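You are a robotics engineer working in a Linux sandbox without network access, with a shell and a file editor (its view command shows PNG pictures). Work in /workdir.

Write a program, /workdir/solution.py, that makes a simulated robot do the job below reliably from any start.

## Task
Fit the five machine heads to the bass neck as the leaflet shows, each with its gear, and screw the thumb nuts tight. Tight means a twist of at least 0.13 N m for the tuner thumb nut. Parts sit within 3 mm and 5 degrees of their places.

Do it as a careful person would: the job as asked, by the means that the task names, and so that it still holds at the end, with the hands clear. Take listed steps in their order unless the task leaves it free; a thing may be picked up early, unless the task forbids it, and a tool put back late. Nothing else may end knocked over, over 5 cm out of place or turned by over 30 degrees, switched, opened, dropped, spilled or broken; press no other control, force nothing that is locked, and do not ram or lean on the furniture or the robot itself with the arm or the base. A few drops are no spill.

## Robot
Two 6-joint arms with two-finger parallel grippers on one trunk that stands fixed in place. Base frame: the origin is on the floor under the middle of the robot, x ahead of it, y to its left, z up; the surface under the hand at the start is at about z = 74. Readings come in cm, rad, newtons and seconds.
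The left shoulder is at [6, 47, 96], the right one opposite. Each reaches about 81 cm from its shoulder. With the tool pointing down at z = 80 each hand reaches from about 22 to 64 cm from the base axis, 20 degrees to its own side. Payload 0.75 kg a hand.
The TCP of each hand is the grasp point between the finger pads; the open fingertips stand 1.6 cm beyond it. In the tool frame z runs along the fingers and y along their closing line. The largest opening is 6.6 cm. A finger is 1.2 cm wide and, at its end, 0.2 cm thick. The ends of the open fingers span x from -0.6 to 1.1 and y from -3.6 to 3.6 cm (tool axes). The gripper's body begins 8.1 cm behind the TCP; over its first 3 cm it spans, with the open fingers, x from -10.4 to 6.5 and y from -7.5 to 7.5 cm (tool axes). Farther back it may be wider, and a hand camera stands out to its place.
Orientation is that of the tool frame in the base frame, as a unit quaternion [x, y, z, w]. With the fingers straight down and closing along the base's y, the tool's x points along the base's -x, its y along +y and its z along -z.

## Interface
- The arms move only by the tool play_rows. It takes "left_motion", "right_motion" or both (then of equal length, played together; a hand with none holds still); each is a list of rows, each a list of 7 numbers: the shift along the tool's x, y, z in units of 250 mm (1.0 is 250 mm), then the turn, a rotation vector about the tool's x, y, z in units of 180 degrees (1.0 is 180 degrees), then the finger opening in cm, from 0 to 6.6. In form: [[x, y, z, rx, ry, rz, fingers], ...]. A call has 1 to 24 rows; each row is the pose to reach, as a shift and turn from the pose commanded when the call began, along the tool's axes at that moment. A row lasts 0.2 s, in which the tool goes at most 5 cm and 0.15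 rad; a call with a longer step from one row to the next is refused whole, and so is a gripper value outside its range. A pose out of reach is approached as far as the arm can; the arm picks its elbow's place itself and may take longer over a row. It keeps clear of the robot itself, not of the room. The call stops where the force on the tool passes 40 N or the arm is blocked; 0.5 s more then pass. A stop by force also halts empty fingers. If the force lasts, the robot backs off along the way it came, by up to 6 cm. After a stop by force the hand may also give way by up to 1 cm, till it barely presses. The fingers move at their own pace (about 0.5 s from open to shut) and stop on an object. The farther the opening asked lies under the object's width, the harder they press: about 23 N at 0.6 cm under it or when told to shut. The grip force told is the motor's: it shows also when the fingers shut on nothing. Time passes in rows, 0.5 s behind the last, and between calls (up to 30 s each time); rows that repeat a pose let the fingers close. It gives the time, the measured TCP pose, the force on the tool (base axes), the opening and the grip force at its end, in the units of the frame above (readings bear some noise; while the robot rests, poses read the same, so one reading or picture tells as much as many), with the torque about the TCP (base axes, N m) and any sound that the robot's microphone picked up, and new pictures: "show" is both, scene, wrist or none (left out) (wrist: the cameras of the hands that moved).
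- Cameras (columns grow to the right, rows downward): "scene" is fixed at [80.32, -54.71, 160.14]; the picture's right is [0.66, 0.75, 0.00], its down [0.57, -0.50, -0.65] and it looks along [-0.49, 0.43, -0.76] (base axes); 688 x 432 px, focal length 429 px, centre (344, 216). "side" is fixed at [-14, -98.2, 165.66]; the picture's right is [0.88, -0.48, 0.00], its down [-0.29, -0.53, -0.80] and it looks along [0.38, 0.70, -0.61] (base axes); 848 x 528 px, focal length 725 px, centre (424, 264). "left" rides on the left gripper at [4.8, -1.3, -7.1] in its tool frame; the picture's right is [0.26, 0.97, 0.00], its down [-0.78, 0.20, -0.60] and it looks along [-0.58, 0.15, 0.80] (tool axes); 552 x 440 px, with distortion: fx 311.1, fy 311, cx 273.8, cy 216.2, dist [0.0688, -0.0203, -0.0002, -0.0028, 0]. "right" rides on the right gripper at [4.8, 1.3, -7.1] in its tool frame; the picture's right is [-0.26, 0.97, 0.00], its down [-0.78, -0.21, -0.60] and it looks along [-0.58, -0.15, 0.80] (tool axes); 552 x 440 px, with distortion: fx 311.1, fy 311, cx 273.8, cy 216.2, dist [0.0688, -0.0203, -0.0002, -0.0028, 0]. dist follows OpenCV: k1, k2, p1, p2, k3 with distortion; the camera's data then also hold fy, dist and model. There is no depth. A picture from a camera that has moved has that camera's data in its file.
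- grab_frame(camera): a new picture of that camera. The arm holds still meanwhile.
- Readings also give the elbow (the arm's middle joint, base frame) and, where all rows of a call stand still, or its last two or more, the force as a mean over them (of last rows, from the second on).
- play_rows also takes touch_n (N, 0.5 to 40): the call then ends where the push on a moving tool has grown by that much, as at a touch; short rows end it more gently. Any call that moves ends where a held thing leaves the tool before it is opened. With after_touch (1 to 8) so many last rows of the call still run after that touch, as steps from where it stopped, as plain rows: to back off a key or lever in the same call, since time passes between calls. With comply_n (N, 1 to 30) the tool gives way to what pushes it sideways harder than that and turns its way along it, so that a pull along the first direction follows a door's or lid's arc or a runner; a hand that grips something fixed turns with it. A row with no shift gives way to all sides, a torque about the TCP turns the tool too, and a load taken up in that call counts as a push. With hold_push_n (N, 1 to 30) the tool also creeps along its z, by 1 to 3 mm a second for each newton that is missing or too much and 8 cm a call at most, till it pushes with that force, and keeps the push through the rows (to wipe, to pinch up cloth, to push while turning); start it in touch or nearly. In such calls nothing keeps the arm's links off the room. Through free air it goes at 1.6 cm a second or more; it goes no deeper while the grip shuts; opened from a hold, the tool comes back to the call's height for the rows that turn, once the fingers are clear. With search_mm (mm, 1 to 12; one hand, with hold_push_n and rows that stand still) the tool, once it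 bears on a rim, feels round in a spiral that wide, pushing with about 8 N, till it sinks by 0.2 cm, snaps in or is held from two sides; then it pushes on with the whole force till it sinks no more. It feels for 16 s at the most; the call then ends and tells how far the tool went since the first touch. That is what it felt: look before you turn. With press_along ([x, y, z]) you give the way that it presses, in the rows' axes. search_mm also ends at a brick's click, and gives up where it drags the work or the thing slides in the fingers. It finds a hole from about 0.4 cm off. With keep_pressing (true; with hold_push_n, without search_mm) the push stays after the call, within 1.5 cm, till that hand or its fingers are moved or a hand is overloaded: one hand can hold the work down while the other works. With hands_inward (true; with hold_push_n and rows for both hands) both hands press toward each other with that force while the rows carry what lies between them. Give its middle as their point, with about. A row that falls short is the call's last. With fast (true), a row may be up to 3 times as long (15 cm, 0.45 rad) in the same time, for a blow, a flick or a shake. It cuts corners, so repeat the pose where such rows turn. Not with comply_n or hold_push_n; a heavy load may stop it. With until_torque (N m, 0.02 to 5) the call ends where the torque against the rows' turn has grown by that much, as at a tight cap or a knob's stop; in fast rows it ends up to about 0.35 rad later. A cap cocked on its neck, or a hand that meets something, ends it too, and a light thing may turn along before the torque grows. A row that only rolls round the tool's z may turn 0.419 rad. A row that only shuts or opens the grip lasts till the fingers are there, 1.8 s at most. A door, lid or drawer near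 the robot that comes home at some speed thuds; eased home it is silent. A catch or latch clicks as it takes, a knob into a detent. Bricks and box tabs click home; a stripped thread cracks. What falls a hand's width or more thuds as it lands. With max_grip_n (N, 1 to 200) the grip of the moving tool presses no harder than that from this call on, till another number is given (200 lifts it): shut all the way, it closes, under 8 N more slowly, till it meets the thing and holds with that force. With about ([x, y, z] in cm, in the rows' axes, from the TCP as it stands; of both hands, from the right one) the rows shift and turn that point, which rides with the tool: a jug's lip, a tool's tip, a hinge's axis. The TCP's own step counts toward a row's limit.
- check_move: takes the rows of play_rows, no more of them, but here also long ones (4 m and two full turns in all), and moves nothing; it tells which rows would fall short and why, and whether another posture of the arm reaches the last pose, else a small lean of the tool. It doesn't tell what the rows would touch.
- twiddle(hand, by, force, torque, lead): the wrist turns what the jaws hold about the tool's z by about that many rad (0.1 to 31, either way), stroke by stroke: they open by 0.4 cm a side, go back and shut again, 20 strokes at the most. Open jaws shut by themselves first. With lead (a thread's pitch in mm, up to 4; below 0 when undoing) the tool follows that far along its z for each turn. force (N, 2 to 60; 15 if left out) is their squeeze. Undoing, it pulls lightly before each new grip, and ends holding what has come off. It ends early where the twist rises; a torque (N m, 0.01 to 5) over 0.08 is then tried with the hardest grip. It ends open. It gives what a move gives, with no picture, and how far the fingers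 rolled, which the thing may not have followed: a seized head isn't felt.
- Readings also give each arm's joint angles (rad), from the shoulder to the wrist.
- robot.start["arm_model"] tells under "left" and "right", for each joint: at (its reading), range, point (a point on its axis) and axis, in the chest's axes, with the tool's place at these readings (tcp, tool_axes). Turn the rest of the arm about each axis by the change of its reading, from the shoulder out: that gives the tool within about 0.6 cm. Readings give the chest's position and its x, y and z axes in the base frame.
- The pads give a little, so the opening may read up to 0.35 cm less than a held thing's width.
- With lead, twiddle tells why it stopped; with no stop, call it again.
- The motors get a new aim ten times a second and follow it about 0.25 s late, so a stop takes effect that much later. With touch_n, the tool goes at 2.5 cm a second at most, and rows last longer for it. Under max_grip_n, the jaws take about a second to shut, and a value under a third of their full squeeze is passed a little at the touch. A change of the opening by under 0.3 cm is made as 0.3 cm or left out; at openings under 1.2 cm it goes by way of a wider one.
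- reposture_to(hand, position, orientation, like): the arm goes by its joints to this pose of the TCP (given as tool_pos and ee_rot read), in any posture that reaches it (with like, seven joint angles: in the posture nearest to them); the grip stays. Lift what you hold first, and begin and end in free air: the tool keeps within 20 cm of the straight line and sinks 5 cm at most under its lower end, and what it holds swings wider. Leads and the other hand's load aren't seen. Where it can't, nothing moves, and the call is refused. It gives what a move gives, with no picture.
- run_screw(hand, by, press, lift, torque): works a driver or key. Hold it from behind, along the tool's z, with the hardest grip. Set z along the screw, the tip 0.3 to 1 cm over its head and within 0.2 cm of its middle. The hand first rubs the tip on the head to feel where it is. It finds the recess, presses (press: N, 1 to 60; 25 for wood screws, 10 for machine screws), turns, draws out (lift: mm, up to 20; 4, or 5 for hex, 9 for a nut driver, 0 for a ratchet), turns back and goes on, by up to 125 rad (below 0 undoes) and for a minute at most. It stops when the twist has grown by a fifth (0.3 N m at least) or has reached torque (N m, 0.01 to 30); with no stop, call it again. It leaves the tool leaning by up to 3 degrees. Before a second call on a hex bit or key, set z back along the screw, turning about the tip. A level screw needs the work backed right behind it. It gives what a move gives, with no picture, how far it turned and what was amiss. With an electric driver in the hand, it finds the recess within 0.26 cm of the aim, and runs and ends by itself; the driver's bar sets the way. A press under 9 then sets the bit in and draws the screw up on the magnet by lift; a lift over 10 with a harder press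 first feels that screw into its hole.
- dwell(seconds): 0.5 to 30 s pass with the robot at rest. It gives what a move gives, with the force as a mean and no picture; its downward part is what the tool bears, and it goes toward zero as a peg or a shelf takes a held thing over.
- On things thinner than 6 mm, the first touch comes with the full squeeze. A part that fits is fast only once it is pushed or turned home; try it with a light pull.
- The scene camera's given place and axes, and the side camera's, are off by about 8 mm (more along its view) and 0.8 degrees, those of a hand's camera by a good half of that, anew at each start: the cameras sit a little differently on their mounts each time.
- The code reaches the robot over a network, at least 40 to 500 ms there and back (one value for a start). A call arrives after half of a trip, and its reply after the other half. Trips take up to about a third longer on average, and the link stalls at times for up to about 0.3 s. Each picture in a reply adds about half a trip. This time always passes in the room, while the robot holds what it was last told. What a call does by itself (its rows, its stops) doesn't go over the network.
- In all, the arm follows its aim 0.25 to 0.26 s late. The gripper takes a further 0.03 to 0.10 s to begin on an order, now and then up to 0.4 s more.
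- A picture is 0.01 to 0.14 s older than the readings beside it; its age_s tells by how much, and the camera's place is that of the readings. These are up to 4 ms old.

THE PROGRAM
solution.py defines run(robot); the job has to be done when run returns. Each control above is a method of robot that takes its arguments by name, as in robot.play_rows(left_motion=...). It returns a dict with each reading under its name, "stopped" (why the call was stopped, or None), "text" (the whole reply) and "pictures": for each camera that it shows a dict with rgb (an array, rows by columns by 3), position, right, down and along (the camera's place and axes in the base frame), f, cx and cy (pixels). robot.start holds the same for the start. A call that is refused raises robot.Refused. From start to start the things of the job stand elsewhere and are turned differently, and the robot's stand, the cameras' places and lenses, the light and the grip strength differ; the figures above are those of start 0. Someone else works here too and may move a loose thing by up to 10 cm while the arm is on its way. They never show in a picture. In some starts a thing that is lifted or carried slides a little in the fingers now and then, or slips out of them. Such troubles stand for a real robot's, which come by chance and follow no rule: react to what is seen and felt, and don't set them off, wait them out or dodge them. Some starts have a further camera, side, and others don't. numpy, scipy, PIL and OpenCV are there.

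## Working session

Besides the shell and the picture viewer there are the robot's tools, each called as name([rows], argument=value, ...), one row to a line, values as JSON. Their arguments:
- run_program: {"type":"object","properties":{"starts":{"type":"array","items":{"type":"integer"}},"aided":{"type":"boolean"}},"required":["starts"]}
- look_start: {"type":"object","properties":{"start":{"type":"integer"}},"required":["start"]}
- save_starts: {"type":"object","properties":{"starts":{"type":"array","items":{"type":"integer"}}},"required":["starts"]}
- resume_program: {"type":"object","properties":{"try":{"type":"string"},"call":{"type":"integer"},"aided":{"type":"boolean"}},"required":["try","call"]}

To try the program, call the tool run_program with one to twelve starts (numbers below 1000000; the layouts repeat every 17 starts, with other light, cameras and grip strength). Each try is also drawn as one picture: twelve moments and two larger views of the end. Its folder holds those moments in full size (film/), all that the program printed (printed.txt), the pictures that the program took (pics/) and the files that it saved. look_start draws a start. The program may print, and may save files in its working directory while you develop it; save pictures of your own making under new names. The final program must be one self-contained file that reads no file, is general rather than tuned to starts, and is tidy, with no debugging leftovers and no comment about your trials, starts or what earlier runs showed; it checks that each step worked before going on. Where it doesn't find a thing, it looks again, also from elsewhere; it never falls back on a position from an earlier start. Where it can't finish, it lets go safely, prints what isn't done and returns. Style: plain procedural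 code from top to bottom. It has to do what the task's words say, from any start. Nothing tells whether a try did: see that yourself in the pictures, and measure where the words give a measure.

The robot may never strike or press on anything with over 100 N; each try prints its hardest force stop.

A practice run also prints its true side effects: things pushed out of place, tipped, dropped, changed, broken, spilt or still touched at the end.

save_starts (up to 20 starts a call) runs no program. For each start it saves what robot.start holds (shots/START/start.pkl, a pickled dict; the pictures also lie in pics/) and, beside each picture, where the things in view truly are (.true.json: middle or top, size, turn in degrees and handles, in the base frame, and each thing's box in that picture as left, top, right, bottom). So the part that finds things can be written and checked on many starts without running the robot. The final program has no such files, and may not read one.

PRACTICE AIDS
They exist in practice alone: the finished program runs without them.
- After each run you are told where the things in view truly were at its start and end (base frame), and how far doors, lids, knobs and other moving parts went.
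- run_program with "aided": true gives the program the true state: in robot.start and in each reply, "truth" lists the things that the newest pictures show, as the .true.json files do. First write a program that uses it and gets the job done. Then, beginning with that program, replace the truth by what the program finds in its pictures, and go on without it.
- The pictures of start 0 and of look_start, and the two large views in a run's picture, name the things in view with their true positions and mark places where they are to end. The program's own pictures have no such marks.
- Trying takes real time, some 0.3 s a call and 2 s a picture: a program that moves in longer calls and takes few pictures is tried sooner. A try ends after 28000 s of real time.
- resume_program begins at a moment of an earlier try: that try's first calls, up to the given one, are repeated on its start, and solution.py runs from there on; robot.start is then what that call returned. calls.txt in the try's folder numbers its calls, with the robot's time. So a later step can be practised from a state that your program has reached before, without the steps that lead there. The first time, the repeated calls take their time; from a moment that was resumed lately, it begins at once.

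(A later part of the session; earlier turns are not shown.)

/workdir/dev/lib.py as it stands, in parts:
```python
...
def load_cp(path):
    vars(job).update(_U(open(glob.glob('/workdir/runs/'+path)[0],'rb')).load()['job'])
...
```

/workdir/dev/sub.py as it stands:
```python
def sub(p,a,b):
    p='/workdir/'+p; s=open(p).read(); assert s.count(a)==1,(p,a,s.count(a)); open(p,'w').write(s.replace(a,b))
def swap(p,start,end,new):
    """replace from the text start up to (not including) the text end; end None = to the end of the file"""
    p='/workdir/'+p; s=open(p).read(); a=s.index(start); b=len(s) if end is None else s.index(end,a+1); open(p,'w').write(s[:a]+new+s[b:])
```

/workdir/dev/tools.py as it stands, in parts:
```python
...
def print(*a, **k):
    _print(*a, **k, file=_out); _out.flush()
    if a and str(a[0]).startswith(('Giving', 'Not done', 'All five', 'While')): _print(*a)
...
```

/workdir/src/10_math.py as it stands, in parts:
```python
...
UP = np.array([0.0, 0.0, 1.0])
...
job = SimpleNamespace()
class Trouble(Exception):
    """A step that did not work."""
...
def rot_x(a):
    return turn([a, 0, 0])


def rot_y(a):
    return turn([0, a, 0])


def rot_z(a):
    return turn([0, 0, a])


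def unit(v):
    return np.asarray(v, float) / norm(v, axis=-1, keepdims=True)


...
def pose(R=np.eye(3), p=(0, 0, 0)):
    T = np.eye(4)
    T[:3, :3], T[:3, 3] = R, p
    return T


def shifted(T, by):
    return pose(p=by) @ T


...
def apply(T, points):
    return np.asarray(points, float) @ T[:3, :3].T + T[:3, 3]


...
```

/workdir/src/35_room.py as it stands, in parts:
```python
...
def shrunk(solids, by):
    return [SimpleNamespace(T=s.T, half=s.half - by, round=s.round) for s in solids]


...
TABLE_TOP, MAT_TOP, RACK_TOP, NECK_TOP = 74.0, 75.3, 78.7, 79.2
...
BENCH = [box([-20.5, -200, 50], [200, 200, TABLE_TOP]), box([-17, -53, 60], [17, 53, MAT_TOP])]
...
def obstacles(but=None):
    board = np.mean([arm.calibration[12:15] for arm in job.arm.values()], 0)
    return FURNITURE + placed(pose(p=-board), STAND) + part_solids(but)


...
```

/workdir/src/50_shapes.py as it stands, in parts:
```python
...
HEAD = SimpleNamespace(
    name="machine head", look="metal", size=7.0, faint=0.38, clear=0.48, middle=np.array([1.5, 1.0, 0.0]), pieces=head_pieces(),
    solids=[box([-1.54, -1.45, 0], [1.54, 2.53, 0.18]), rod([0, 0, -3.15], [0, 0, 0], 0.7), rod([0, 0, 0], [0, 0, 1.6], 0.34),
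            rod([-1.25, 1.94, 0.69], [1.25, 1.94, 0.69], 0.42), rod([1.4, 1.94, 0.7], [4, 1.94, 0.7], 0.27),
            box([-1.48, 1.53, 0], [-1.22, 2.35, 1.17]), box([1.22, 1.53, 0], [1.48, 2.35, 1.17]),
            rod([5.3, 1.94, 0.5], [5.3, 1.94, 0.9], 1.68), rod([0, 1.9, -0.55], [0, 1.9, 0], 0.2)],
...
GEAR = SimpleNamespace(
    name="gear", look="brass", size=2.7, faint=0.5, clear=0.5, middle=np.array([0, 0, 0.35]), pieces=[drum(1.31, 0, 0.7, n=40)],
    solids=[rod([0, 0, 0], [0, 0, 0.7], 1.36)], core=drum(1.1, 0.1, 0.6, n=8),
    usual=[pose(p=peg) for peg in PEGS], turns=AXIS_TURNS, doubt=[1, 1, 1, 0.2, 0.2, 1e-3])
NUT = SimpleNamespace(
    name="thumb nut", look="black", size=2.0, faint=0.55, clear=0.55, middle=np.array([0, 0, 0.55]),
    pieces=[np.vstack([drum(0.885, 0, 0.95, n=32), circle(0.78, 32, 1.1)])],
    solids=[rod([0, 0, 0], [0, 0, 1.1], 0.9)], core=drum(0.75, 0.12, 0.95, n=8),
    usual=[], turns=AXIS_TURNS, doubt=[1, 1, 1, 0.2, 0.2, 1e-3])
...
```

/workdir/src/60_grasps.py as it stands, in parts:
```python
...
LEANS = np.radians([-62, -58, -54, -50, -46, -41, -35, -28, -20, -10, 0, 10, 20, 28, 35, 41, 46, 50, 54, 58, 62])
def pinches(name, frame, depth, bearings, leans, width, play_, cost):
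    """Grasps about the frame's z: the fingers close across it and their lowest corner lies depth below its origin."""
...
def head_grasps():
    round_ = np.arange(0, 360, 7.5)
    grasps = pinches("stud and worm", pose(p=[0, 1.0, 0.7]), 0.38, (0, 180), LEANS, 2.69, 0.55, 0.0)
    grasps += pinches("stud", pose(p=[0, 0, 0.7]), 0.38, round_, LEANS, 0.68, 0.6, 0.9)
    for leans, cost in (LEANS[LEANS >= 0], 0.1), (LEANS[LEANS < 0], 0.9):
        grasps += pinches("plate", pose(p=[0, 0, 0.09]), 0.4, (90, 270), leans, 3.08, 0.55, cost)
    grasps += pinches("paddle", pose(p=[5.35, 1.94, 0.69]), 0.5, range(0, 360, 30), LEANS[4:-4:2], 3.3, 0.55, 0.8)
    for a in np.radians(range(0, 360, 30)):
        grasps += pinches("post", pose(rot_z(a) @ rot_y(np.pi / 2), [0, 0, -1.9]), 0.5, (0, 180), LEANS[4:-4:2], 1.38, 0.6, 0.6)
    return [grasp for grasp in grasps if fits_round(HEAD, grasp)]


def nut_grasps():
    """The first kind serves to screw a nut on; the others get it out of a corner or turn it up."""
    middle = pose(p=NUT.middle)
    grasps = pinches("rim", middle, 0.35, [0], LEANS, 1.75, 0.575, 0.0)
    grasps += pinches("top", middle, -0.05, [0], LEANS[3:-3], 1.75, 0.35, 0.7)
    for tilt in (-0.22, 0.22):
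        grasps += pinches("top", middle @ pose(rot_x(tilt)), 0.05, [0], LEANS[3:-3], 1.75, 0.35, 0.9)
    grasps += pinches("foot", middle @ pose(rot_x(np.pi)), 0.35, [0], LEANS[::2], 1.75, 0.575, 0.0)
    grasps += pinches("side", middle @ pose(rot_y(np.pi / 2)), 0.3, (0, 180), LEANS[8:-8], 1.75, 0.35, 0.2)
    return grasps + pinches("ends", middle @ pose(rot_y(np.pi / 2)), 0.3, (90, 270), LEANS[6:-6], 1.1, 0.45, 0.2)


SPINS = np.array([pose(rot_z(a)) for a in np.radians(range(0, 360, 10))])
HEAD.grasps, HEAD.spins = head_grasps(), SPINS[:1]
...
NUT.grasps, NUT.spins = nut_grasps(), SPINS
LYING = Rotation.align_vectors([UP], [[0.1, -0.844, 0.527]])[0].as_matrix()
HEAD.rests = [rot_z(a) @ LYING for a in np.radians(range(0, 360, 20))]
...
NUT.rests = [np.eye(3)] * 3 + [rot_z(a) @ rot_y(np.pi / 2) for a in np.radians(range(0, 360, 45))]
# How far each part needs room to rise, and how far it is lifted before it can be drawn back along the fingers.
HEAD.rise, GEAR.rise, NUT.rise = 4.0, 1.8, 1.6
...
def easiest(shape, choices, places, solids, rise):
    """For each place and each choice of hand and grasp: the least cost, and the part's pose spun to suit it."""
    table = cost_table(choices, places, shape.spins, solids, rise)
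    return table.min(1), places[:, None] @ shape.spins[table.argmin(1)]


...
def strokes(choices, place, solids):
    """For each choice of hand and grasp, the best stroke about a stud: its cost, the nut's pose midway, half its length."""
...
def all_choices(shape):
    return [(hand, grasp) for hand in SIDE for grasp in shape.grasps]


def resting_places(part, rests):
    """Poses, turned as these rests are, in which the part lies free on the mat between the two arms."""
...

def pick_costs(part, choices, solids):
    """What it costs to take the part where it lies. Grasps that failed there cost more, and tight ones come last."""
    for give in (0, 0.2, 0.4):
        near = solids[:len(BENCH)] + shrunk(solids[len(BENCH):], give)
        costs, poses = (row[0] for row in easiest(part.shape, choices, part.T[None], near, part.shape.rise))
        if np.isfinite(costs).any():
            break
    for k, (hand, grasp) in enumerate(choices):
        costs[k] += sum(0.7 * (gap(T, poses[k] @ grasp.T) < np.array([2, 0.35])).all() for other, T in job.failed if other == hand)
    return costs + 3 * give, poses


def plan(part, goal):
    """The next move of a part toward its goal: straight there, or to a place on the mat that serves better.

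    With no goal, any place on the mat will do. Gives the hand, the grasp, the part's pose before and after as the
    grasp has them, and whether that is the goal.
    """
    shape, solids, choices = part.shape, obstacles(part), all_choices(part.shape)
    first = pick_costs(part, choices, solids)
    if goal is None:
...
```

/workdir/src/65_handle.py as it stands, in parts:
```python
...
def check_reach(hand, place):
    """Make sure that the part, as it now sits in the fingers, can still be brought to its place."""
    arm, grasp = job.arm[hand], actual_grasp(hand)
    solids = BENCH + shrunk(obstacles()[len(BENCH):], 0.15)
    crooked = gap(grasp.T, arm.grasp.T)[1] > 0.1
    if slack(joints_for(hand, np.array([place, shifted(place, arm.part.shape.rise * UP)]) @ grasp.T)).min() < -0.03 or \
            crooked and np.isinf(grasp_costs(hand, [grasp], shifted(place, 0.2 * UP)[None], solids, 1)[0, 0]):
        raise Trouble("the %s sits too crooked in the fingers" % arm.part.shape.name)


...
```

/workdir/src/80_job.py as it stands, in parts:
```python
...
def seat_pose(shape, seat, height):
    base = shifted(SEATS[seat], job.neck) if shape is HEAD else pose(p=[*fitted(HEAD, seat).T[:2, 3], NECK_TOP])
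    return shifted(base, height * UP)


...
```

```bash
cd /workdir; grep -l "left the tool" runs/045_*/out.txt runs/044_*/out.txt; for r in 045_start7 045_start14; do grep -n -B14 -A2 "^  ! .*left the" runs/$r/out.txt | cut -c1-170 | head -70; done
```

```text
runs/045_start1/out.txt
runs/045_start10/out.txt
runs/045_start11/out.txt
runs/045_start14/out.txt
runs/045_start2/out.txt
runs/045_start4/out.txt
runs/045_start6/out.txt
runs/045_start7/out.txt
runs/045_start8/out.txt
364-   firm 0
365-   stroke 746 grip a 0.15 Mz 0.12 w 1.57 g 30 F [ 9.2 -8.1 -3. ] at [ 0.08 -0.06  0.04] 
366-   stroke 747 grip a -0.15 Mz 0.06 w 1.57 g 29 F [-11.    6.2   2.9] at [-0.1  -0.09  0.06] 
367-   stroke 748 grip a -0.44 Mz 0.11 w 1.57 g 30 F [-17.4   8.6   6.1] at [-0.14 -0.21  0.04] 
368-   firm 0
369-   stroke 750 grip a 0.15 Mz 0.11 w 1.59 g 30 F [ 11.6 -10.6  -4.6] at [ 0.07 -0.05  0.02] 
370-   stroke 751 grip a -0.15 Mz 0.18 w 1.59 g 30 F [-13.6   7.5   5.4] at [-0.08 -0.21 -0.02] 
371-   stroke 752 grip a -0.44 Mz 0.34 w 1.60 g 30 F [-7.6  3.   4. ] at [-0.13 -0.3  -0.03] 
372-   firm 0
373-   stroke 754 grip a 0.15 Mz 0.20 w 1.68 g 30 F [ 12.  -11.8  -4.6] at [ 0.02 -0.09 -0.04] 
374-   stroke 755 grip a -0.15 Mz 0.06 w 1.64 g 30 F [-13.5   7.9   4. ] at [-0.16 -0.15 -0.07] 
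375-   stroke 756 grip a -0.44 Mz 0.28 w 1.59 g 30 F [-16.    8.    4.6] at [-0.21 -0.23 -0.06] 
376-   firm 1
377-   stroke 758 grip a 0.15 Mz 0.20 w 1.62 g 30 F [ 15.5 -13.7  -6.6] at [ 0.2  -0.1   0.04] 
378:  ! 759 play_rows left joints allow a turn about the tool's z of: [2.618, -3.491] | stopped in row 4 (left hand): the held thing left the tool; the commanded pose is 
379-Trying again: the left hand was stopped: stopped in row 4 (left hand): the held thing left the tool; the commanded pose is now the measured one
380-SEAT thumb nut 0 [-0.03  0.08  0.02] [ 3.5 -1.2 -0.2] q 0.79
--
588-   stud q 0.58 [0.21 0.05 0.05]
589-1123 t2788 r lower 0.54 got [ 0.19 -0.13  0.61] at [ 1.66 15.4  83.23] F [-11.4 -12.3   1.6] M [ 0.09 -0.11  0.06] w 1.66 g 30 
590-1124 t2789 r lower 0.44 got [ 0.13 -0.09  0.59] at [ 1.61 15.44 83.21] F [-1.5 -2.5  2.2] M [ 0.12 -0.09  0.04] w 1.66 g 30 
591-1125 t2790 r lower 0.34 got [ 0.05 -0.08  0.24] at [ 1.53 15.45 82.86] F [4.4 2.7 2.2] M [-0.09  0.19 -0.02] w 1.66 g 30 
592-1126 t2792 r lower -0.26 got [0.06 0.03 0.23] at [ 1.53 15.55 82.85] F [ -9.8 -11.1   4.9] M [-0.1   0.12 -0.07] w 1.66 g 30 
593-1127 t2793 r lower -0.27 got [0.11 0.1  0.24] at [ 1.58 15.62 82.86] F [ -9.6 -12.3   4.7] M [ 0.09 -0.11  0.05] w 1.66 g 30 
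594-1128 t2795 r lift 0.85 got [0.02 0.18 1.26] at [ 1.59 15.78 84.12] F [11.6 10.8 -5.7] M [-0.09  0.15 -0.05] w 1.66 g 30 
595-   hangs? down 0.55 up 0.24 by 1.28
596-1130 t2798 r lower 0.64 got [-0.26  0.17  0.71] at [ 1.62 15.31 83.33] F [-3.2 -2.8  2.7] M [ 0.1  -0.1  -0.04] w 1.66 g 30 
597-1131 t2800 r lower 0.54 got [-0.17  0.04  0.69] at [ 1.7  15.18 83.31] F [-5.  -5.   1.8] M [-0.09  0.09  0.02] w 1.66 g 30 
598-1132 t2801 r lower 0.44 got [-0.13  0.05  0.4 ] at [ 1.74 15.19 83.02] F [-10.9 -11.8   2.3] M [-0.01  0.04  0.03] w 1.66 g 30 
599-1133 t2803 r lower -0.16 got [0.07 0.06 0.07] at [ 1.94 15.19 82.69] F [-8.2 -7.8  5.6] M [-0.23  0.25 -0.05] w 1.59 g 30 
600-1134 t2804 r lower -0.43 got [0.07 0.07 0.06] at [ 1.95 15.19 82.68] F [-11.2 -10.9   7.9] M [-0.1   0.07 -0.02] w 1.59 g 30 
601-IN thumb nut after 0 [0.07 0.07 0.06]
602:  ! 1136 play_rows right joints allow a turn about the tool's z of: [2.094, -4.014] | stopped in row 8 (right hand): the held thing left the tool; the commanded pose 
603-Trying again: the right hand was stopped: stopped in row 8 (right hand): the held thing left the tool; the commanded pose is now the measured one
604-TIGHTEN 1147 t2837 3 left lean -35.0 half 0.79 cost 0.27
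--
639-   stroke 1212 grip a 0.15 Mz 0.09 w 1.59 g 30 F [  9.3 -10.8  -4.1] at [ 0.11 -0.    0.06] 
640-   stroke 1213 grip a -0.15 Mz 0.06 w 1.59 g 31 F [-9.3  7.4  3. ] at [0.09 0.07 0.06] 
641-   stroke 1214 grip a -0.44 Mz 0.12 w 1.59 g 30 F [-13.7   8.3   3.8] at [0.13 0.02 0.08] 
642-   firm 0
643-   stroke 1216 grip a 0.15 Mz 0.11 w 1.59 g 30 F [ 11.3 -12.   -4.8] at [0.12 0.01 0.05] 
644-   stroke 1217 grip a -0.15 Mz 0.12 w 1.59 g 30 F [-3.1  0.5  0.8] at [ 0.13 -0.01  0.08] 
645-   stroke 1218 grip a -0.44 Mz 0.09 w 1.59 g 30 F [-12.4   8.1   1.9] at [0.13 0.06 0.05] 
646-   firm 0
647-   stroke 1220 grip a 0.15 Mz 0.12 w 1.59 g 29 F [ 10.6 -11.7  -4.2] at [ 0.03  0.07 -0.02] 
648-   stroke 1221 grip a -0.15 Mz 0.14 w 1.59 g 30 F [-16.3  12.5   4.2] at [ 0.09  0.08 -0.04] 
649-   stroke 1222 grip a -0.44 Mz 0.31 w 1.59 g 30 F [-15.5   9.9   2.7] at [ 0.09  0.11 -0.02] 
650-   firm 0
651-   stroke 1224 grip a 0.15 Mz 0.27 w 1.62 g 30 F [ 11.1 -12.5  -5.3] at [0.06 0.02 0.17] 
652-   stroke 1225 grip a -0.15 Mz 0.02 w 1.50 g 30 F [-11.1   8.1   6.4] at [0.14 0.   0.43] 
653:  ! 1226 play_rows left joints allow a turn about the tool's z of: [2.269, -3.84] | stopped in row 4 (left hand): the held thing left the tool; the commanded pose is 
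654-Trying again: the left hand was stopped: stopped in row 4 (left hand): the held thing left the tool; the commanded pose is now the measured one
655-SEAT thumb nut 3 [ 0.22 -0.06 -0.02] [ 0.  -0.3 -1.3] q 0.85
408-   stroke 752 grip a 0.15 Mz 0.16 w 1.58 g 27 F [ 8.6  6.3 -3.8] at [0.09 0.06 0.09] 
409-   stroke 753 grip a -0.15 Mz 0.15 w 1.58 g 27 F [-5.3 -8.3  2.6] at [0.13 0.05 0.09] 
410-   stroke 754 grip a -0.44 Mz 0.32 w 1.58 g 27 F [ -9.7 -13.1   4.1] at [0.17 0.04 0.08] 
411-   firm 0
412-   stroke 756 grip a 0.15 Mz 0.29 w 1.68 g 27 F [14.1 10.  -5.6] at [0.04 0.1  0.05] 
413-   stroke 757 grip a -0.15 Mz 0.10 w 1.66 g 27 F [-6.4 -8.6  3.1] at [0.14 0.05 0.06] 
414-   stroke 758 grip a -0.44 Mz 0.25 w 1.58 g 27 F [ -7.6 -12.5   3.9] at [0.18 0.01 0.07] 
415-   firm 1
416-   stroke 760 grip a 0.15 Mz 0.29 w 1.66 g 27 F [13.4  9.1 -5.6] at [ 0.07  0.12 -0.  ] 
417-   stroke 761 grip a -0.15 Mz 0.10 w 1.68 g 27 F [-6.9 -7.8  2.4] at [0.11 0.03 0.05] 
418-   stroke 762 grip a -0.44 Mz 0.19 w 1.58 g 27 F [ -8.2 -12.8   3.6] at [0.16 0.01 0.06] 
419-   firm 2
420-   stroke 764 grip a 0.15 Mz 0.31 w 1.64 g 27 F [13.7  9.7 -5. ] at [0.11 0.17 0.06] 
421-   stroke 765 grip a -0.15 Mz 0.18 w 1.57 g 27 F [-5.  -7.3  1.5] at [0.3  0.18 0.22] 
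422:  ! 766 play_rows right joints allow a turn about the tool's z of: [2.094, -4.014] | stopped in row 4 (right hand): the held thing left the tool; the commanded pose i
423-Trying again: the right hand was stopped: stopped in row 4 (right hand): the held thing left the tool; the commanded pose is now the measured one
424-SEAT thumb nut 1 [-0.08 -0.16 -0.02] [-0.5 -0.8  0. ] q 0.73
--
435-   stroke 792 grip a 0.15 Mz 0.26 w 1.66 g 27 F [ 11.7 -13.9  -5.3] at [ 0.08 -0.03  0.03] 
436-   stroke 793 grip a -0.15 Mz 0.14 w 1.68 g 27 F [-8.7  5.6  3. ] at [-0.02 -0.01  0.03] 
437-   stroke 794 grip a -0.44 Mz 0.22 w 1.58 g 27 F [-12.5   7.9   3.8] at [ 0.   -0.08  0.01] 
438-   firm 2
439-   stroke 796 grip a 0.15 Mz 0.20 w 1.66 g 27 F [ 11.2 -13.9  -4.2] at [ 0.14 -0.06  0.11] 
440-   stroke 797 grip a -0.15 Mz 0.13 w 1.68 g 27 F [-10.5   8.5   3. ] at [ 0.06 -0.07  0.07] 
441-   stroke 798 grip a -0.44 Mz 0.20 w 1.58 g 27 F [-14.8   9.5   5.7] at [ 0.01 -0.09  0.06] 
442-   firm 1
443-   stroke 800 grip a 0.15 Mz 0.30 w 1.64 g 27 F [ 11.7 -14.3  -5.3] at [ 0.1  -0.03 -0.01] 
444-   stroke 801 grip a -0.15 Mz 0.13 w 1.69 g 27 F [-12.6   7.7   3.2] at [ 0.03 -0.03 -0.02] 
445-   stroke 802 grip a -0.44 Mz 0.20 w 1.58 g 26 F [-12.5   7.3   3.2] at [-0.01 -0.07  0.  ] 
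446-   firm 2
447-   stroke 804 grip a 0.15 Mz 0.32 w 1.62 g 27 F [ 12.9 -15.9  -6. ] at [ 0.25 -0.1   0.13] 
448-   stroke 805 grip a -0.15 Mz 0.11 w 1.50 g 27 F [-8.9  5.1  3.2] at [ 0.25 -0.22  0.4 ] 
449:  ! 806 play_rows left joints allow a turn about the tool's z of: [2.094, -4.014] | stopped in row 4 (left hand): the held thing left the tool; the commanded pose is 
450-Trying again: the left hand was stopped: stopped in row 4 (left hand): the held thing left the tool; the commanded pose is now the measured one
451-SEAT thumb nut 1 [-0.08 -0.15  0.06] [-3.4 -4.3 -1.2] q 0.74
```

```bash
cd /workdir; grep -n -B14 -A14 "^  ! .*force" runs/045_start4/out.txt | cut -c1-260 | head -90; cat dev/sum.sh; cat dev/t_mock.py dev/mock.py dev/feas.py
```

```text
180-397 t978 l lower 3.58 got [ 0.04 -0.    3.6 ] at [ 1.92 22.19 83.97] F [-2.5  0.5  1.6] M [ 0.06  0.02 -0.03] w 3.01 g 32 
181-398 t980 l lower 3.08 got [-0.12  0.03  3.17] at [ 1.77 22.22 83.55] F [-0.1  1.2  4.4] M [ 0.09 -0.01  0.01] w 3.01 g 32 
182-399 t981 l lower 2.87 got [-0.1   0.09  2.75] at [ 1.79 22.27 83.13] F [-1.7  1.3  2.3] M [ 0.08 -0.04 -0.03] w 3.01 g 32 
183-IN machine head after 2 [-0.13  0.12  2.75]
184-400 t984 l lower 1.70 got [-0.1   0.04  1.5 ] at [ 1.79 22.23 81.88] F [0.9 0.5 3.1] M [0.12 0.03 0.  ] w 3.01 g 32 
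185-401 t985 l lower 0.90 got [-0.08  0.03  0.78] at [ 1.81 22.22 81.15] F [-0.6  1.8  3.3] M [ 0.07  0.07 -0.01] w 3.01 g 32 
186-402 t988 l lower 0.14 got [-0.   -0.02  0.39] at [ 1.88 22.17 80.76] F [3.5 2.  9.8] M [ 0.16  0.35 -0.27] w 3.03 g 32 
187-SEAT machine head 4 [-0.07  0.03  0.06] [ 0.8 -0.4  0.3] q 0.90
188-checkpoint metal call 408 clock 1001.3
189-PLAN 415 t1022 gear 0 left rim 35.0 [-6.2 -3.4 76. ] tilt 0.0 [ 6.2 17.3 80.2] 0.39 q 0.78
190-   last look q 0.74 [-0.03 -0.21  0.  ] 0.0
191-   last look q 0.87 [-0.03  0.02  0.  ] 0.0
192-426 t1049 l at part at [-6.6  -2.65 77.56] F [-0.6 -0.3  3.6] M [0.09 0.06 0.01] w 3.60 g 0 miss [-0.02  0.    0.03] [-0.  -0.1 -0.1] 
193-427 t1051 l shut at [-6.56 -2.63 77.45] F [-6.4  6.   4.3] M [-0.06 -0.07  0.08] w 2.41 g 32 miss [ 0.02  0.02 -0.08] [ 0.1 -0.1 -0.2] 
194:  ! 428 play_rows left joints allow a turn about the tool's z of: [5.76, -0.349] | stops so far: 1, the hardest at 40 N | stopped in row 5 (left hand): the force on the tool passed its limit at 40 N (the readings are from after the stop); the commanded pos
195-Trying again: the left hand was stopped: stopped in row 5 (left hand): the force on the tool passed its limit at 40 N (the readings are from after the stop); the commanded pose is now the measured one
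196:  ! 430 play_rows left joints allow a turn about the tool's z of: [5.76, -0.349] | stops so far: 2, the hardest at 40 N | stopped in row 7 (left hand): the force on the tool passed its limit at 40 N (the readings are from after the stop); the commanded pos
197-433 t1065 l lower 0.00 got [ 0.04 -0.08  0.03] at [-12.81  16.71  76.94] F [-6.7  6.6  5.2] M [-0.02  0.13 -0.01] w 2.41 g 32 
198-PLAN 443 t1092 gear 0 right rim 0.0 [-6.2 -9.1 76.1] tilt 0.0 [-13.5   4.   75.3] 0.72 q 0.71
199-   last look q 0.63 [-0.02 -0.01  0.  ] 0.0
200-   last look q 0.66 [0.02 0.   0.  ] 0.0
201-450 t1107 r at part at [-5.9  -9.02 77.81] F [1.9 1.2 3.8] M [-0.05  0.11  0.08] w 3.64 g 0 miss [-0.07  0.05  0.02] [ 0.   0.1 -0.2] 
202-451 t1108 r shut at [-5.89 -9.04 77.78] F [4.4 4.3 5.4] M [-0.18  0.07  0.  ] w 2.58 g 32 miss [-0.06  0.03 -0.01] [ 0.1  0.2 -0.3] 
203-   hold n 60 share 0.73 like 0.74 w 2.58 [-0.12 -0.01  0.2 ] [-0.1  5.2 -0. ]
204-   hold n 61 share 0.58 like 0.64 w 2.58 [-0.06 -0.    0.11] [0.  1.1 0. ]
205-456 t1118 r lower 0.80 got [ 0.22 -0.04  0.98] at [-12.97   3.96  77.99] F [1.5 0.7 3.2] M [-0.1   0.01  0.14] w 2.58 g 32 
206-457 t1120 r lower 0.00 got [-0.07 -0.02  0.03] at [-13.24   3.98  77.04] F [2.1 2.8 4.6] M [-0.09  0.11  0.11] w 2.58 g 32 
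207-PLAN 466 t1142 gear 0 left rim 20.0 [-13.5   4.   75.3] tilt 0.0 [ 6.2 17.3 80.2] 0.12 q 0.70
208-   last look q 0.00 [-0.01  0.    0.  ] 0.0
209-Trying again: the gear no longer lies where it was seen
210-PLAN 480 t1188 gear 0 right rim 0.0 [ -6.2 -14.6  76. ] tilt 0.0 [-13.5  -2.   75.3] 0.72 q 0.70
#!/bin/bash
for r in "$@"; do echo "== $r"; grep -E "^(PLAN|SEAT|TIGHTEN|IN|CLEAR|Trying|And then|While|Skipped|  !|checkpoint|Giving|END|Trace|   hangs)" /workdir/runs/$r/out.txt | sed -e 's/machine head/head/; s/thumb nut/nut/; s/  */ /g; s/\.0 / /g' | cut -c1-140; done
exec(open('/workdir/dev/lib.py').read())
def tell(*a): pass
for run in sys.argv[2:]:
    load_cp(run+'/cp_over.pkl'); m=mock_from(job.arm); t0=time.process_time(); job.neck=np.zeros(3)
    snap=lambda hand,opening=None: SimpleNamespace(hand=hand,q=job.arm[hand].q)
    n=0;bad=0
    for p in job.parts:
        try: look(nearer_hand(middle_of(p)),middle_of(p),15,3); n+=3
        except Trouble as e: print(run,middle_of(p),e)
    print(run,'looks',n,'rows',m.rows,'cpu %.1f'%(time.process_time()-t0))
    heads=sorted(loose(HEAD),key=lambda p:norm(middle_of(p)-HEADSTOCK))
    for seat,p in zip(range(5),heads):
        s=''
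        for _ in range(4):
            try: st=plan(p,seat_pose(HEAD,seat,0))
            except Trouble as e: s+=str(e); break
            s+=' | %s %s %.0f cost %.2f'%(st.hand,st.grasp.name,np.degrees(np.arcsin(st.grasp.T[2,0])),st.cost); p.T=st.end
            if st.last: s+=' z %.1f'%(st.end[2,3]-NECK_TOP); p.T=SEATS[seat]; p.seat=seat; break
        print('   ',seat,s)
class Mock:
    """kinematics only"""
    class Refused(Exception): pass
    def __init__(s,q):
        s.T={h:forward(h,q[h]) for h in SIDE}; s.w={h:6.6 for h in SIDE}; s.n=0; s.rows=0; s.start=s.reply(); s.trace=[]
    def reply(s,text=''):
        r=dict(stopped=None,text=text,clock=s.rows*0.2+s.n*0.7)
        for h in SIDE:
            r[h+'_tool_pos']=s.T[h][:3,3]; r[h+'_ee_rot']=Rotation.from_matrix(s.T[h][:3,:3]).as_quat(); r[h+'_width']=s.w[h]
            r[h+'_joint angles']=np.insert(inverse(h,s.T[h]),2,0); r[h+'_contact_force']=np.zeros(3); r[h+'_moment']=np.zeros(3); r[h+'_grip_force']=0
        return r
    def play_rows(s,**kw):
        s.n+=1
        for h in SIDE:
            if h+'_motion' in kw:
                T0=last=s.T[h]; assert 1<=len(kw[h+'_motion'])<=24
                for r in kw[h+'_motion']:
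                    T=T0@pose(turn(np.array(r[3:6])*np.pi),np.array(r[:3])*25); g=gap(last,T); assert g[0]<=5 and g[1]<=0.15,g
                    last=T; s.rows+=1; s.trace.append((h,T))
                s.T[h]=T; s.w[h]=r[6]
        return s.reply()
def mock_from(arms):
    job.arm=arms; m=Mock({h:arms[h].q for h in SIDE}); job.robot=m; note(m.start)
    for a in arms.values(): a.aim=a.read
    return m
import time; t0=time.time()
exec(open('/workdir/dev/lib.py').read())
print('import',time.time()-t0, len(HEAD.grasps), len(NUT.grasps))
load_cp('030_start0/cp_over.pkl'); job.parts=[]; job.failed=[]; job.random=np.random.default_rng(0); job.neck=np.zeros(3)
P=lambda shape,T,seat=None: SimpleNamespace(shape=shape,T=T,seat=seat)
def say(m): return '%s %s l%.0f c%.1f%s'%(m.hand[0],m.grasp.name,np.degrees(np.arcsin(m.grasp.T[2,0])),m.cost,'' if m.last else ' >(%.0f,%.0f%s)'%(*m.end[:2,3],' side' if abs(m.end[2,2])<.1 else ''))
def chain(part,goal):
    out=[]
    for _ in range(4):
        try: m=plan(part,goal)
        except Trouble as e: out.append('FAIL'); break
        out.append(say(m)); part.T=m.end
        if m.last or goal is None: break
    return ' | '.join(out)
for st in map(int,sys.argv[1:]):
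    tr,B=truth(st)
    for a in job.arm.values(): a.calibration=np.r_[np.zeros(12),*B,np.zeros(4)]
    print(st,B); t0=time.time()
    job.parts=[]
    for c,t,y in tr['black']:
        R=rot_z(np.radians(y))@rot_y(-np.radians(t)); job.parts.append(P(NUT,pose(R,c+0.05*UP-R@NUT.middle)))
    heads=[s for seat in SEATS for s in placed(seat,HEAD.solids)]
    for nut in loose(NUT):
        if distance(heads,middle_of(nut),9)<9:
            now,later=(pick_costs(nut,all_choices(NUT),FURNITURE+more)[0].min() for more in ([],heads))
            if later>max(now+0.3,1.2): print('  early',middle_of(nut).round(1),now,later,chain(nut,None))
    for k in range(5): job.parts+=[P(HEAD,SEATS[k],k),P(GEAR,pose(p=SEATS[k][:3,3]+0.17*UP),k)]
    for k in range(5):
        p=min(loose(NUT),key=lambda p:norm(middle_of(p)-HEADSTOCK)); c=middle_of(p)
        s=chain(p,seat_pose(NUT,k,1.36)); p.T=seat_pose(NUT,k,0.87); p.seat=k
        ch=all_choices(NUT); costs,_,half=strokes(ch,seat_pose(NUT,k,1.25),obstacles(p)); j=costs.argmin()
        print('  N',k,c[:2].round(0),s,'|| %s l%.0f half %.2f c%.1f'%(ch[j][0][0],np.degrees(np.arcsin(ch[j][1].T[2,0])),half[j],costs[j]))
    print('  %.0f s'%(time.time()-t0))
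```

```bash
cd /workdir; cat dev/sub.py; python3 - <<'EOF'
import sys; sys.path.insert(0,'dev')
from sub import sub, swap
G='src/60_grasps.py'
sub(G,'''    grasps += pinches("side", middle @ pose(rot_y(np.pi / 2)), 0.3, (0, 180), LEANS[8:-8], 1.75, 0.35, 0.2)
''','''    for along, cost in (0, 0.2), (-0.3, 0.9), (0.3, 0.9):
        grasps += pinches("side", middle @ pose(rot_y(np.pi / 2), along * UP), 0.3, (0, 180), LEANS[6:-6], 1.75, 0.35, cost)
''')
sub(G,'''    for a in np.radians(range(0, 360, 30)):
        grasps += pinches("post", pose(rot_z(a) @ rot_y(np.pi / 2), [0, 0, -1.9]), 0.5, (0, 180), LEANS[4:-4:2], 1.38, 0.6, 0.6)
''','''    for a in np.radians(range(0, 360, 30)):
        grasps += pinches("post", pose(rot_z(a) @ rot_y(np.pi / 2), [0, 0, -1.9]), 0.5, (0, 180), LEANS[4:-4:2], 1.38, 0.6, 0.6)
    grasps += pinches("post", pose(rot_x(np.pi), [0, 0, -1.9]), 0.5, range(0, 360, 30), LEANS[7:-7:3], 1.38, 0.6, 0.6)
''')
swap(G,'LYING = Rotation','# How far each part needs room','''# How each part is laid down for another grasp, the best way first; and further ways, from which it may topple into that one.
HEAD.rests, HEAD.detours = tilted([0.1, -0.844, 0.527]), tilted([0.2, -0.98, 0]) + tilted([-0.45, -0.3, 0.84]) + tilted([0, -0.14, -0.99])
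GEAR.rests, GEAR.detours = [np.eye(3)], [rot_z(a) @ rot_y(0.7) for a in np.radians(range(0, 360, 45))]
NUT.rests, NUT.detours = [np.eye(3)] * 3 + [rot_z(a) @ rot_y(np.pi / 2) for a in np.radians(range(0, 360, 45))], []
''')
sub(G,'''SPINS = np.array(''','''def tilted(up):
    """The turns, at all bearings, that make this direction of a part point up."""
    return [rot_z(a) @ Rotation.align_vectors([UP], [up])[0].as_matrix() for a in np.radians(range(0, 360, 20))]


SPINS = np.array(''')
sub(G,'''        near = solids[:len(BENCH)] + shrunk(solids[len(BENCH):], give)
        costs, poses = (row[0] for row in easiest(part.shape, choices, part.T[None], near, part.shape.rise))
''','''        costs, poses = (row[0] for row in easiest(part.shape, choices, part.T[None], eased(solids, give), part.shape.rise))
''')
sub(G,'''def pick_costs(''','''def eased(solids, give):
    """The obstacles made this much smaller, but for the height of the bench and the mat."""
    return shrunk(solids[:len(BENCH)], [give, give, 0]) + shrunk(solids[len(BENCH):], give)


def pick_costs(''')
sub('src/65_handle.py','''    solids = BENCH + shrunk(obstacles()[len(BENCH):], 0.15)
''','''    solids = eased(obstacles(), 0.15)
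''')
EOF
grep -n "LYING" -r src
```

```text
def sub(p,a,b):
    p='/workdir/'+p; s=open(p).read(); assert s.count(a)==1,(p,a,s.count(a)); open(p,'w').write(s.replace(a,b))
def swap(p,start,end,new):
    """replace from the text start up to (not including) the text end; end None = to the end of the file"""
    p='/workdir/'+p; s=open(p).read(); a=s.index(start); b=len(s) if end is None else s.index(end,a+1); open(p,'w').write(s[:a]+new+s[b:])
```

```bash
cd /workdir; python3 - <<'EOF'
import sys; sys.path.insert(0,'dev')
from sub import sub, swap
G='src/60_grasps.py'
sub(G,"GEAR.rests, GEAR.detours = [np.eye(3)], [rot_z(a) @ rot_y(0.7) for a in np.radians(range(0, 360, 45))]","GEAR.rests, GEAR.detours = [np.eye(3)], []")
swap(G,'def plan(part, goal):',None,'''def with_rests(part, choices, table, poses, rests):
    """The likelier choices, with their costs and poses at the start, at the goal and at places on the mat."""
    count = 110 if part.shape is HEAD else 30
    usable = [np.argsort(row + job.random.uniform(0, 1.5, len(row)))[:min(np.isfinite(row).sum(), count)] for row in table]
    chosen = np.unique(np.concatenate([*usable, [table.sum(0).argmin()]]))
    choices = [choices[k] for k in chosen]
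    more = easiest(part.shape, choices, shifted(resting_places(part, rests), 0.1 * UP), obstacles(part), 3)
    return choices, np.vstack([table[:, chosen], more[0]]), np.vstack([poses[:, chosen], shifted(more[1], -0.1 * UP)])


def best_move(shape, choices, table, poses):
    """The first move of the cheapest chain to the goal, or else the one that leaves the part lying best."""
    to_go = np.r_[np.inf, 0, 40 - 10 * poses[2:, 0, 2, :3] @ shape.rests[0][2]]
    for _ in range(3):
        onward = (table + to_go[:, None]).min(0)
        to_go[2:] = np.minimum(to_go[2:], 0.6 + (table[2:] + onward).min(1))
    total = table[0] + table + to_go[:, None]
    place, k = np.unravel_index(total.argmin(), total.shape)
    return SimpleNamespace(hand=choices[k][0], grasp=choices[k][1], start=poses[0, k], end=poses[place, k], last=place == 1,
                           cost=total[place, k])


def plan(part, goal):
    """The next move of a part toward its goal: straight there, or to a place on the mat that serves better.

    With no goal, any place on the mat will do. Gives the hand, the grasp, the part's pose before and after as the
    grasp has them, and whether that is the goal.
    """
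    shape, solids, choices = part.shape, obstacles(part), all_choices(part.shape)
    first = pick_costs(part, choices, solids)
    if goal is None:
        last = np.full(len(choices), np.inf), first[1]
    elif shape is NUT:
        last = strokes(choices, goal, solids)
    else:
        costs, ends = easiest(shape, choices, np.array([goal, shifted(goal, 0.4 * UP)]), solids, shape.rise)
        higher = np.isinf(costs[0]) & [grasp.name == "plate" for _, grasp in choices]
        last = np.where(higher, costs[1], costs[0]), np.where(higher[:, None, None], ends[1], ends[0])
    ends = choices, np.array([first[0], last[0]]), np.array([first[1], last[1]])
    step = best_move(shape, *ends)
    if np.isinf(step.cost) or step.cost > last[0].min() + 1.2:
        step = best_move(shape, *with_rests(part, *ends, shape.rests))
    if np.isinf(step.cost):
        step = best_move(shape, *with_rests(part, *ends, shape.detours + tilted(part.T[2, :3])))
    if np.isinf(step.cost):
        raise Trouble("no hand can get hold of the %s" % shape.name)
    return step


''')
EOF
cat > dev/t_poses.py <<'EOF'
exec(open('/workdir/dev/lib.py').read())
load_cp('030_start0/cp_over.pkl'); job.parts=[]; job.failed=[]; job.random=np.random.default_rng(0); job.neck=np.zeros(3)
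for a in job.arm.values(): a.calibration=np.r_[np.zeros(12),48.1,-17.5,np.zeros(4)]
from scipy.spatial import ConvexHull
P=np.vstack(HEAD.pieces); COM=np.array([1.39,0.90,-0.46])
def topple(up):
    up=unit(up)
    for _ in range(3000):
        h=P@up; w=np.exp(-(h-h.min())/0.01); c=(w@P)/w.sum()
        g=(COM-c); g-=(g@up)*up
        up=unit(up-0.002*g)
    return up
def lay(up,yaw,xy):
    R=rot_z(yaw)@Rotation.align_vectors([UP],[up])[0].as_matrix()
    z=MAT_TOP if abs(xy[1])<53 else TABLE_TOP
    return pose(R,(np.r_[xy,0]-R@HEAD.middle)*[1,1,0]+(z-(P@R[2]).min())*UP)
rng=np.random.default_rng(int(sys.argv[1]))
for up0 in [(-0.372,0.86,0.349),(-0.152,0.657,-0.738),(0.962,0,0.272),(-0.031,-0.136,-0.99)]:
    for xy in [(-0.5,59),(-10,25),(4,31),(-11,-10)]:
        part=SimpleNamespace(shape=HEAD,T=lay(unit(up0),rng.uniform(0,6.28),xy),seat=None); job.parts=[part]; s=''; t0=time.time()
        for _ in range(6):
            try: m=plan(part,seat_pose(HEAD,int(sys.argv[1])%5,0))
            except Trouble as e: s+=' FAIL'; break
            s+=' | %s %s c%.1f'%(m.hand[0],m.grasp.name,m.cost)
            if m.last: break
            up=topple(m.end[2,:3]); s+=' %s>%s'%(m.end[2,:3].round(1),up.round(1))
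            R=m.end[:3,:3]; Rn=Rotation.align_vectors([UP],[R@up])[0].as_matrix()@R
            part.T=pose(Rn,(apply(m.end,HEAD.middle)-Rn@HEAD.middle)*[1,1,0]+(MAT_TOP-(P@Rn[2]).min())*UP)
        print(np.round(up0,1),xy,s,'%.0fs'%(time.time()-t0),flush=True)
EOF
(python3 dev/t_poses.py 0 > /tmp/a0 & python3 dev/t_poses.py 3 > /tmp/a3; wait); cat /tmp/a0 /tmp/a3 | sed 's/  */ /g'
```

```text
[-0.4 0.9 0.3] (-0.5, 59) | l stud c2.6 0s
[-0.4 0.9 0.3] (-10, 25) | l stud c2.6 0s
[-0.4 0.9 0.3] (4, 31) | l post c3.8 [-0.4 0.9 0.3]>[-0.4 0.9 0.3] | l stud c2.4 1s
[-0.4 0.9 0.3] (-11, -10) | r post c3.1 [-0.4 0.9 0.3]>[-0.4 0.9 0.3] | l stud and worm c1.7 1s
[-0.2 0.7 -0.7] (-0.5, 59) | l post c45.3 [ 0. -0.1 -1. ]>[-0. -0.1 -1. ] | l post c3.2 [ 0.2 -1. 0. ]>[ 0.1 -0.8 0.5] | r plate c0.9 1s
[-0.2 0.7 -0.7] (-10, 25) | l post c45.3 [ 0. -0.1 -1. ]>[-0. -0.1 -1. ] | l post c3.6 [ 0.2 -1. 0. ]>[ 0.1 -0.8 0.5] | r plate c1.0 1s
[-0.2 0.7 -0.7] (4, 31) | l post c45.7 [ 0. -0.1 -1. ]>[-0. -0.1 -1. ] | l post c3.2 [ 0.2 -1. 0. ]>[ 0.1 -0.8 0.5] | r plate c0.9 1s
[-0.2 0.7 -0.7] (-11, -10) | r post c45.3 [ 0. -0.1 -1. ]>[-0. -0.1 -1. ] | r post c3.6 [ 0.2 -1. 0. ]>[ 0.1 -0.8 0.5] | r plate c0.9 1s
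[1. 0. 0.3] (-0.5, 59) | l stud c3.8 [ 0.1 -0.8 0.5]>[ 0.1 -0.8 0.5] | r plate c0.9 0s
[1. 0. 0.3] (-10, 25) | l stud c3.8 [ 0.1 -0.8 0.5]>[ 0.1 -0.8 0.5] | r plate c0.9 0s
[1. 0. 0.3] (4, 31) | l stud c4.0 [ 0.1 -0.8 0.5]>[ 0.1 -0.8 0.5] | r plate c0.9 0s
[1. 0. 0.3] (-11, -10) | r stud c4.1 [ 0.1 -0.8 0.5]>[ 0.1 -0.8 0.5] | r plate c0.9 0s
[-0. -0.1 -1. ] (-0.5, 59) | l post c3.5 [ 0.2 -1. 0. ]>[ 0.1 -0.8 0.5] | r plate c1.4 0s
[-0. -0.1 -1. ] (-10, 25) | l post c3.3 [ 0.2 -1. 0. ]>[ 0.1 -0.8 0.5] | r plate c1.2 0s
[-0. -0.1 -1. ] (4, 31) | l post c45.2 [ 0. -0.1 -1. ]>[-0. -0.1 -1. ] | r post c3.2 [ 0.2 -1. 0. ]>[ 0.1 -0.8 0.5] | r plate c0.9 1s
[-0. -0.1 -1. ] (-11, -10) | r post c3.2 [ 0.2 -1. 0. ]>[ 0.1 -0.8 0.5] | r plate c0.9 0s
[-0.4 0.9 0.3] (-0.5, 59) | l post c3.2 [-0.4 0.9 0.3]>[-0.4 0.9 0.3] | r plate c0.5 0s
[-0.4 0.9 0.3] (-10, 25) | l post c2.4 [-0.4 0.9 0.3]>[-0.4 0.9 0.3] | r plate c0.5 0s
[-0.4 0.9 0.3] (4, 31) | l post c2.4 [-0.4 0.9 0.3]>[-0.4 0.9 0.3] | r plate c0.5 0s
[-0.4 0.9 0.3] (-11, -10) | r plate c2.1 0s
[-0.2 0.7 -0.7] (-0.5, 59) | l post c45.3 [ 0. -0.1 -1. ]>[-0. -0.1 -1. ] | l post c2.8 [ 0.2 -1. 0. ]>[ 0.1 -0.8 0.5] | l plate c0.6 1s
[-0.2 0.7 -0.7] (-10, 25) | r post c45.4 [ 0. -0.1 -1. ]>[-0. -0.1 -1. ] | r post c3.1 [ 0.2 -1. 0. ]>[ 0.1 -0.8 0.5] | l plate c0.6 1s
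[-0.2 0.7 -0.7] (4, 31) | l post c45.7 [ 0. -0.1 -1. ]>[-0. -0.1 -1. ] | r post c3.1 [ 0.2 -1. 0. ]>[ 0.1 -0.8 0.5] | l plate c0.6 1s
[-0.2 0.7 -0.7] (-11, -10) | r post c45.3 [ 0. -0.1 -1. ]>[-0. -0.1 -1. ] | l post c2.8 [ 0.2 -1. 0. ]>[ 0.1 -0.8 0.5] | l plate c0.6 1s
[1. 0. 0.3] (-0.5, 59) | l stud and worm c0.8 0s
[1. 0. 0.3] (-10, 25) | r stud and worm c0.5 0s
[1. 0. 0.3] (4, 31) FAIL 0s
[1. 0. 0.3] (-11, -10) | r stud and worm c0.6 0s
[-0. -0.1 -1. ] (-0.5, 59) | l post c3.3 [ 0.2 -1. 0. ]>[ 0.1 -0.8 0.5] | l plate c0.6 0s
[-0. -0.1 -1. ] (-10, 25) | r post c3.0 [ 0.2 -1. 0. ]>[ 0.1 -0.8 0.5] | l plate c0.6 0s
[-0. -0.1 -1. ] (4, 31) | l post c45.2 [ 0. -0.1 -1. ]>[-0. -0.1 -1. ] | l post c3.3 [ 0.2 -1. 0. ]>[ 0.1 -0.8 0.5] | l plate c0.6 1s
[-0. -0.1 -1. ] (-11, -10) | r post c3.0 [ 0.2 -1. 0. ]>[ 0.1 -0.8 0.5] | l plate c0.6 0s
```

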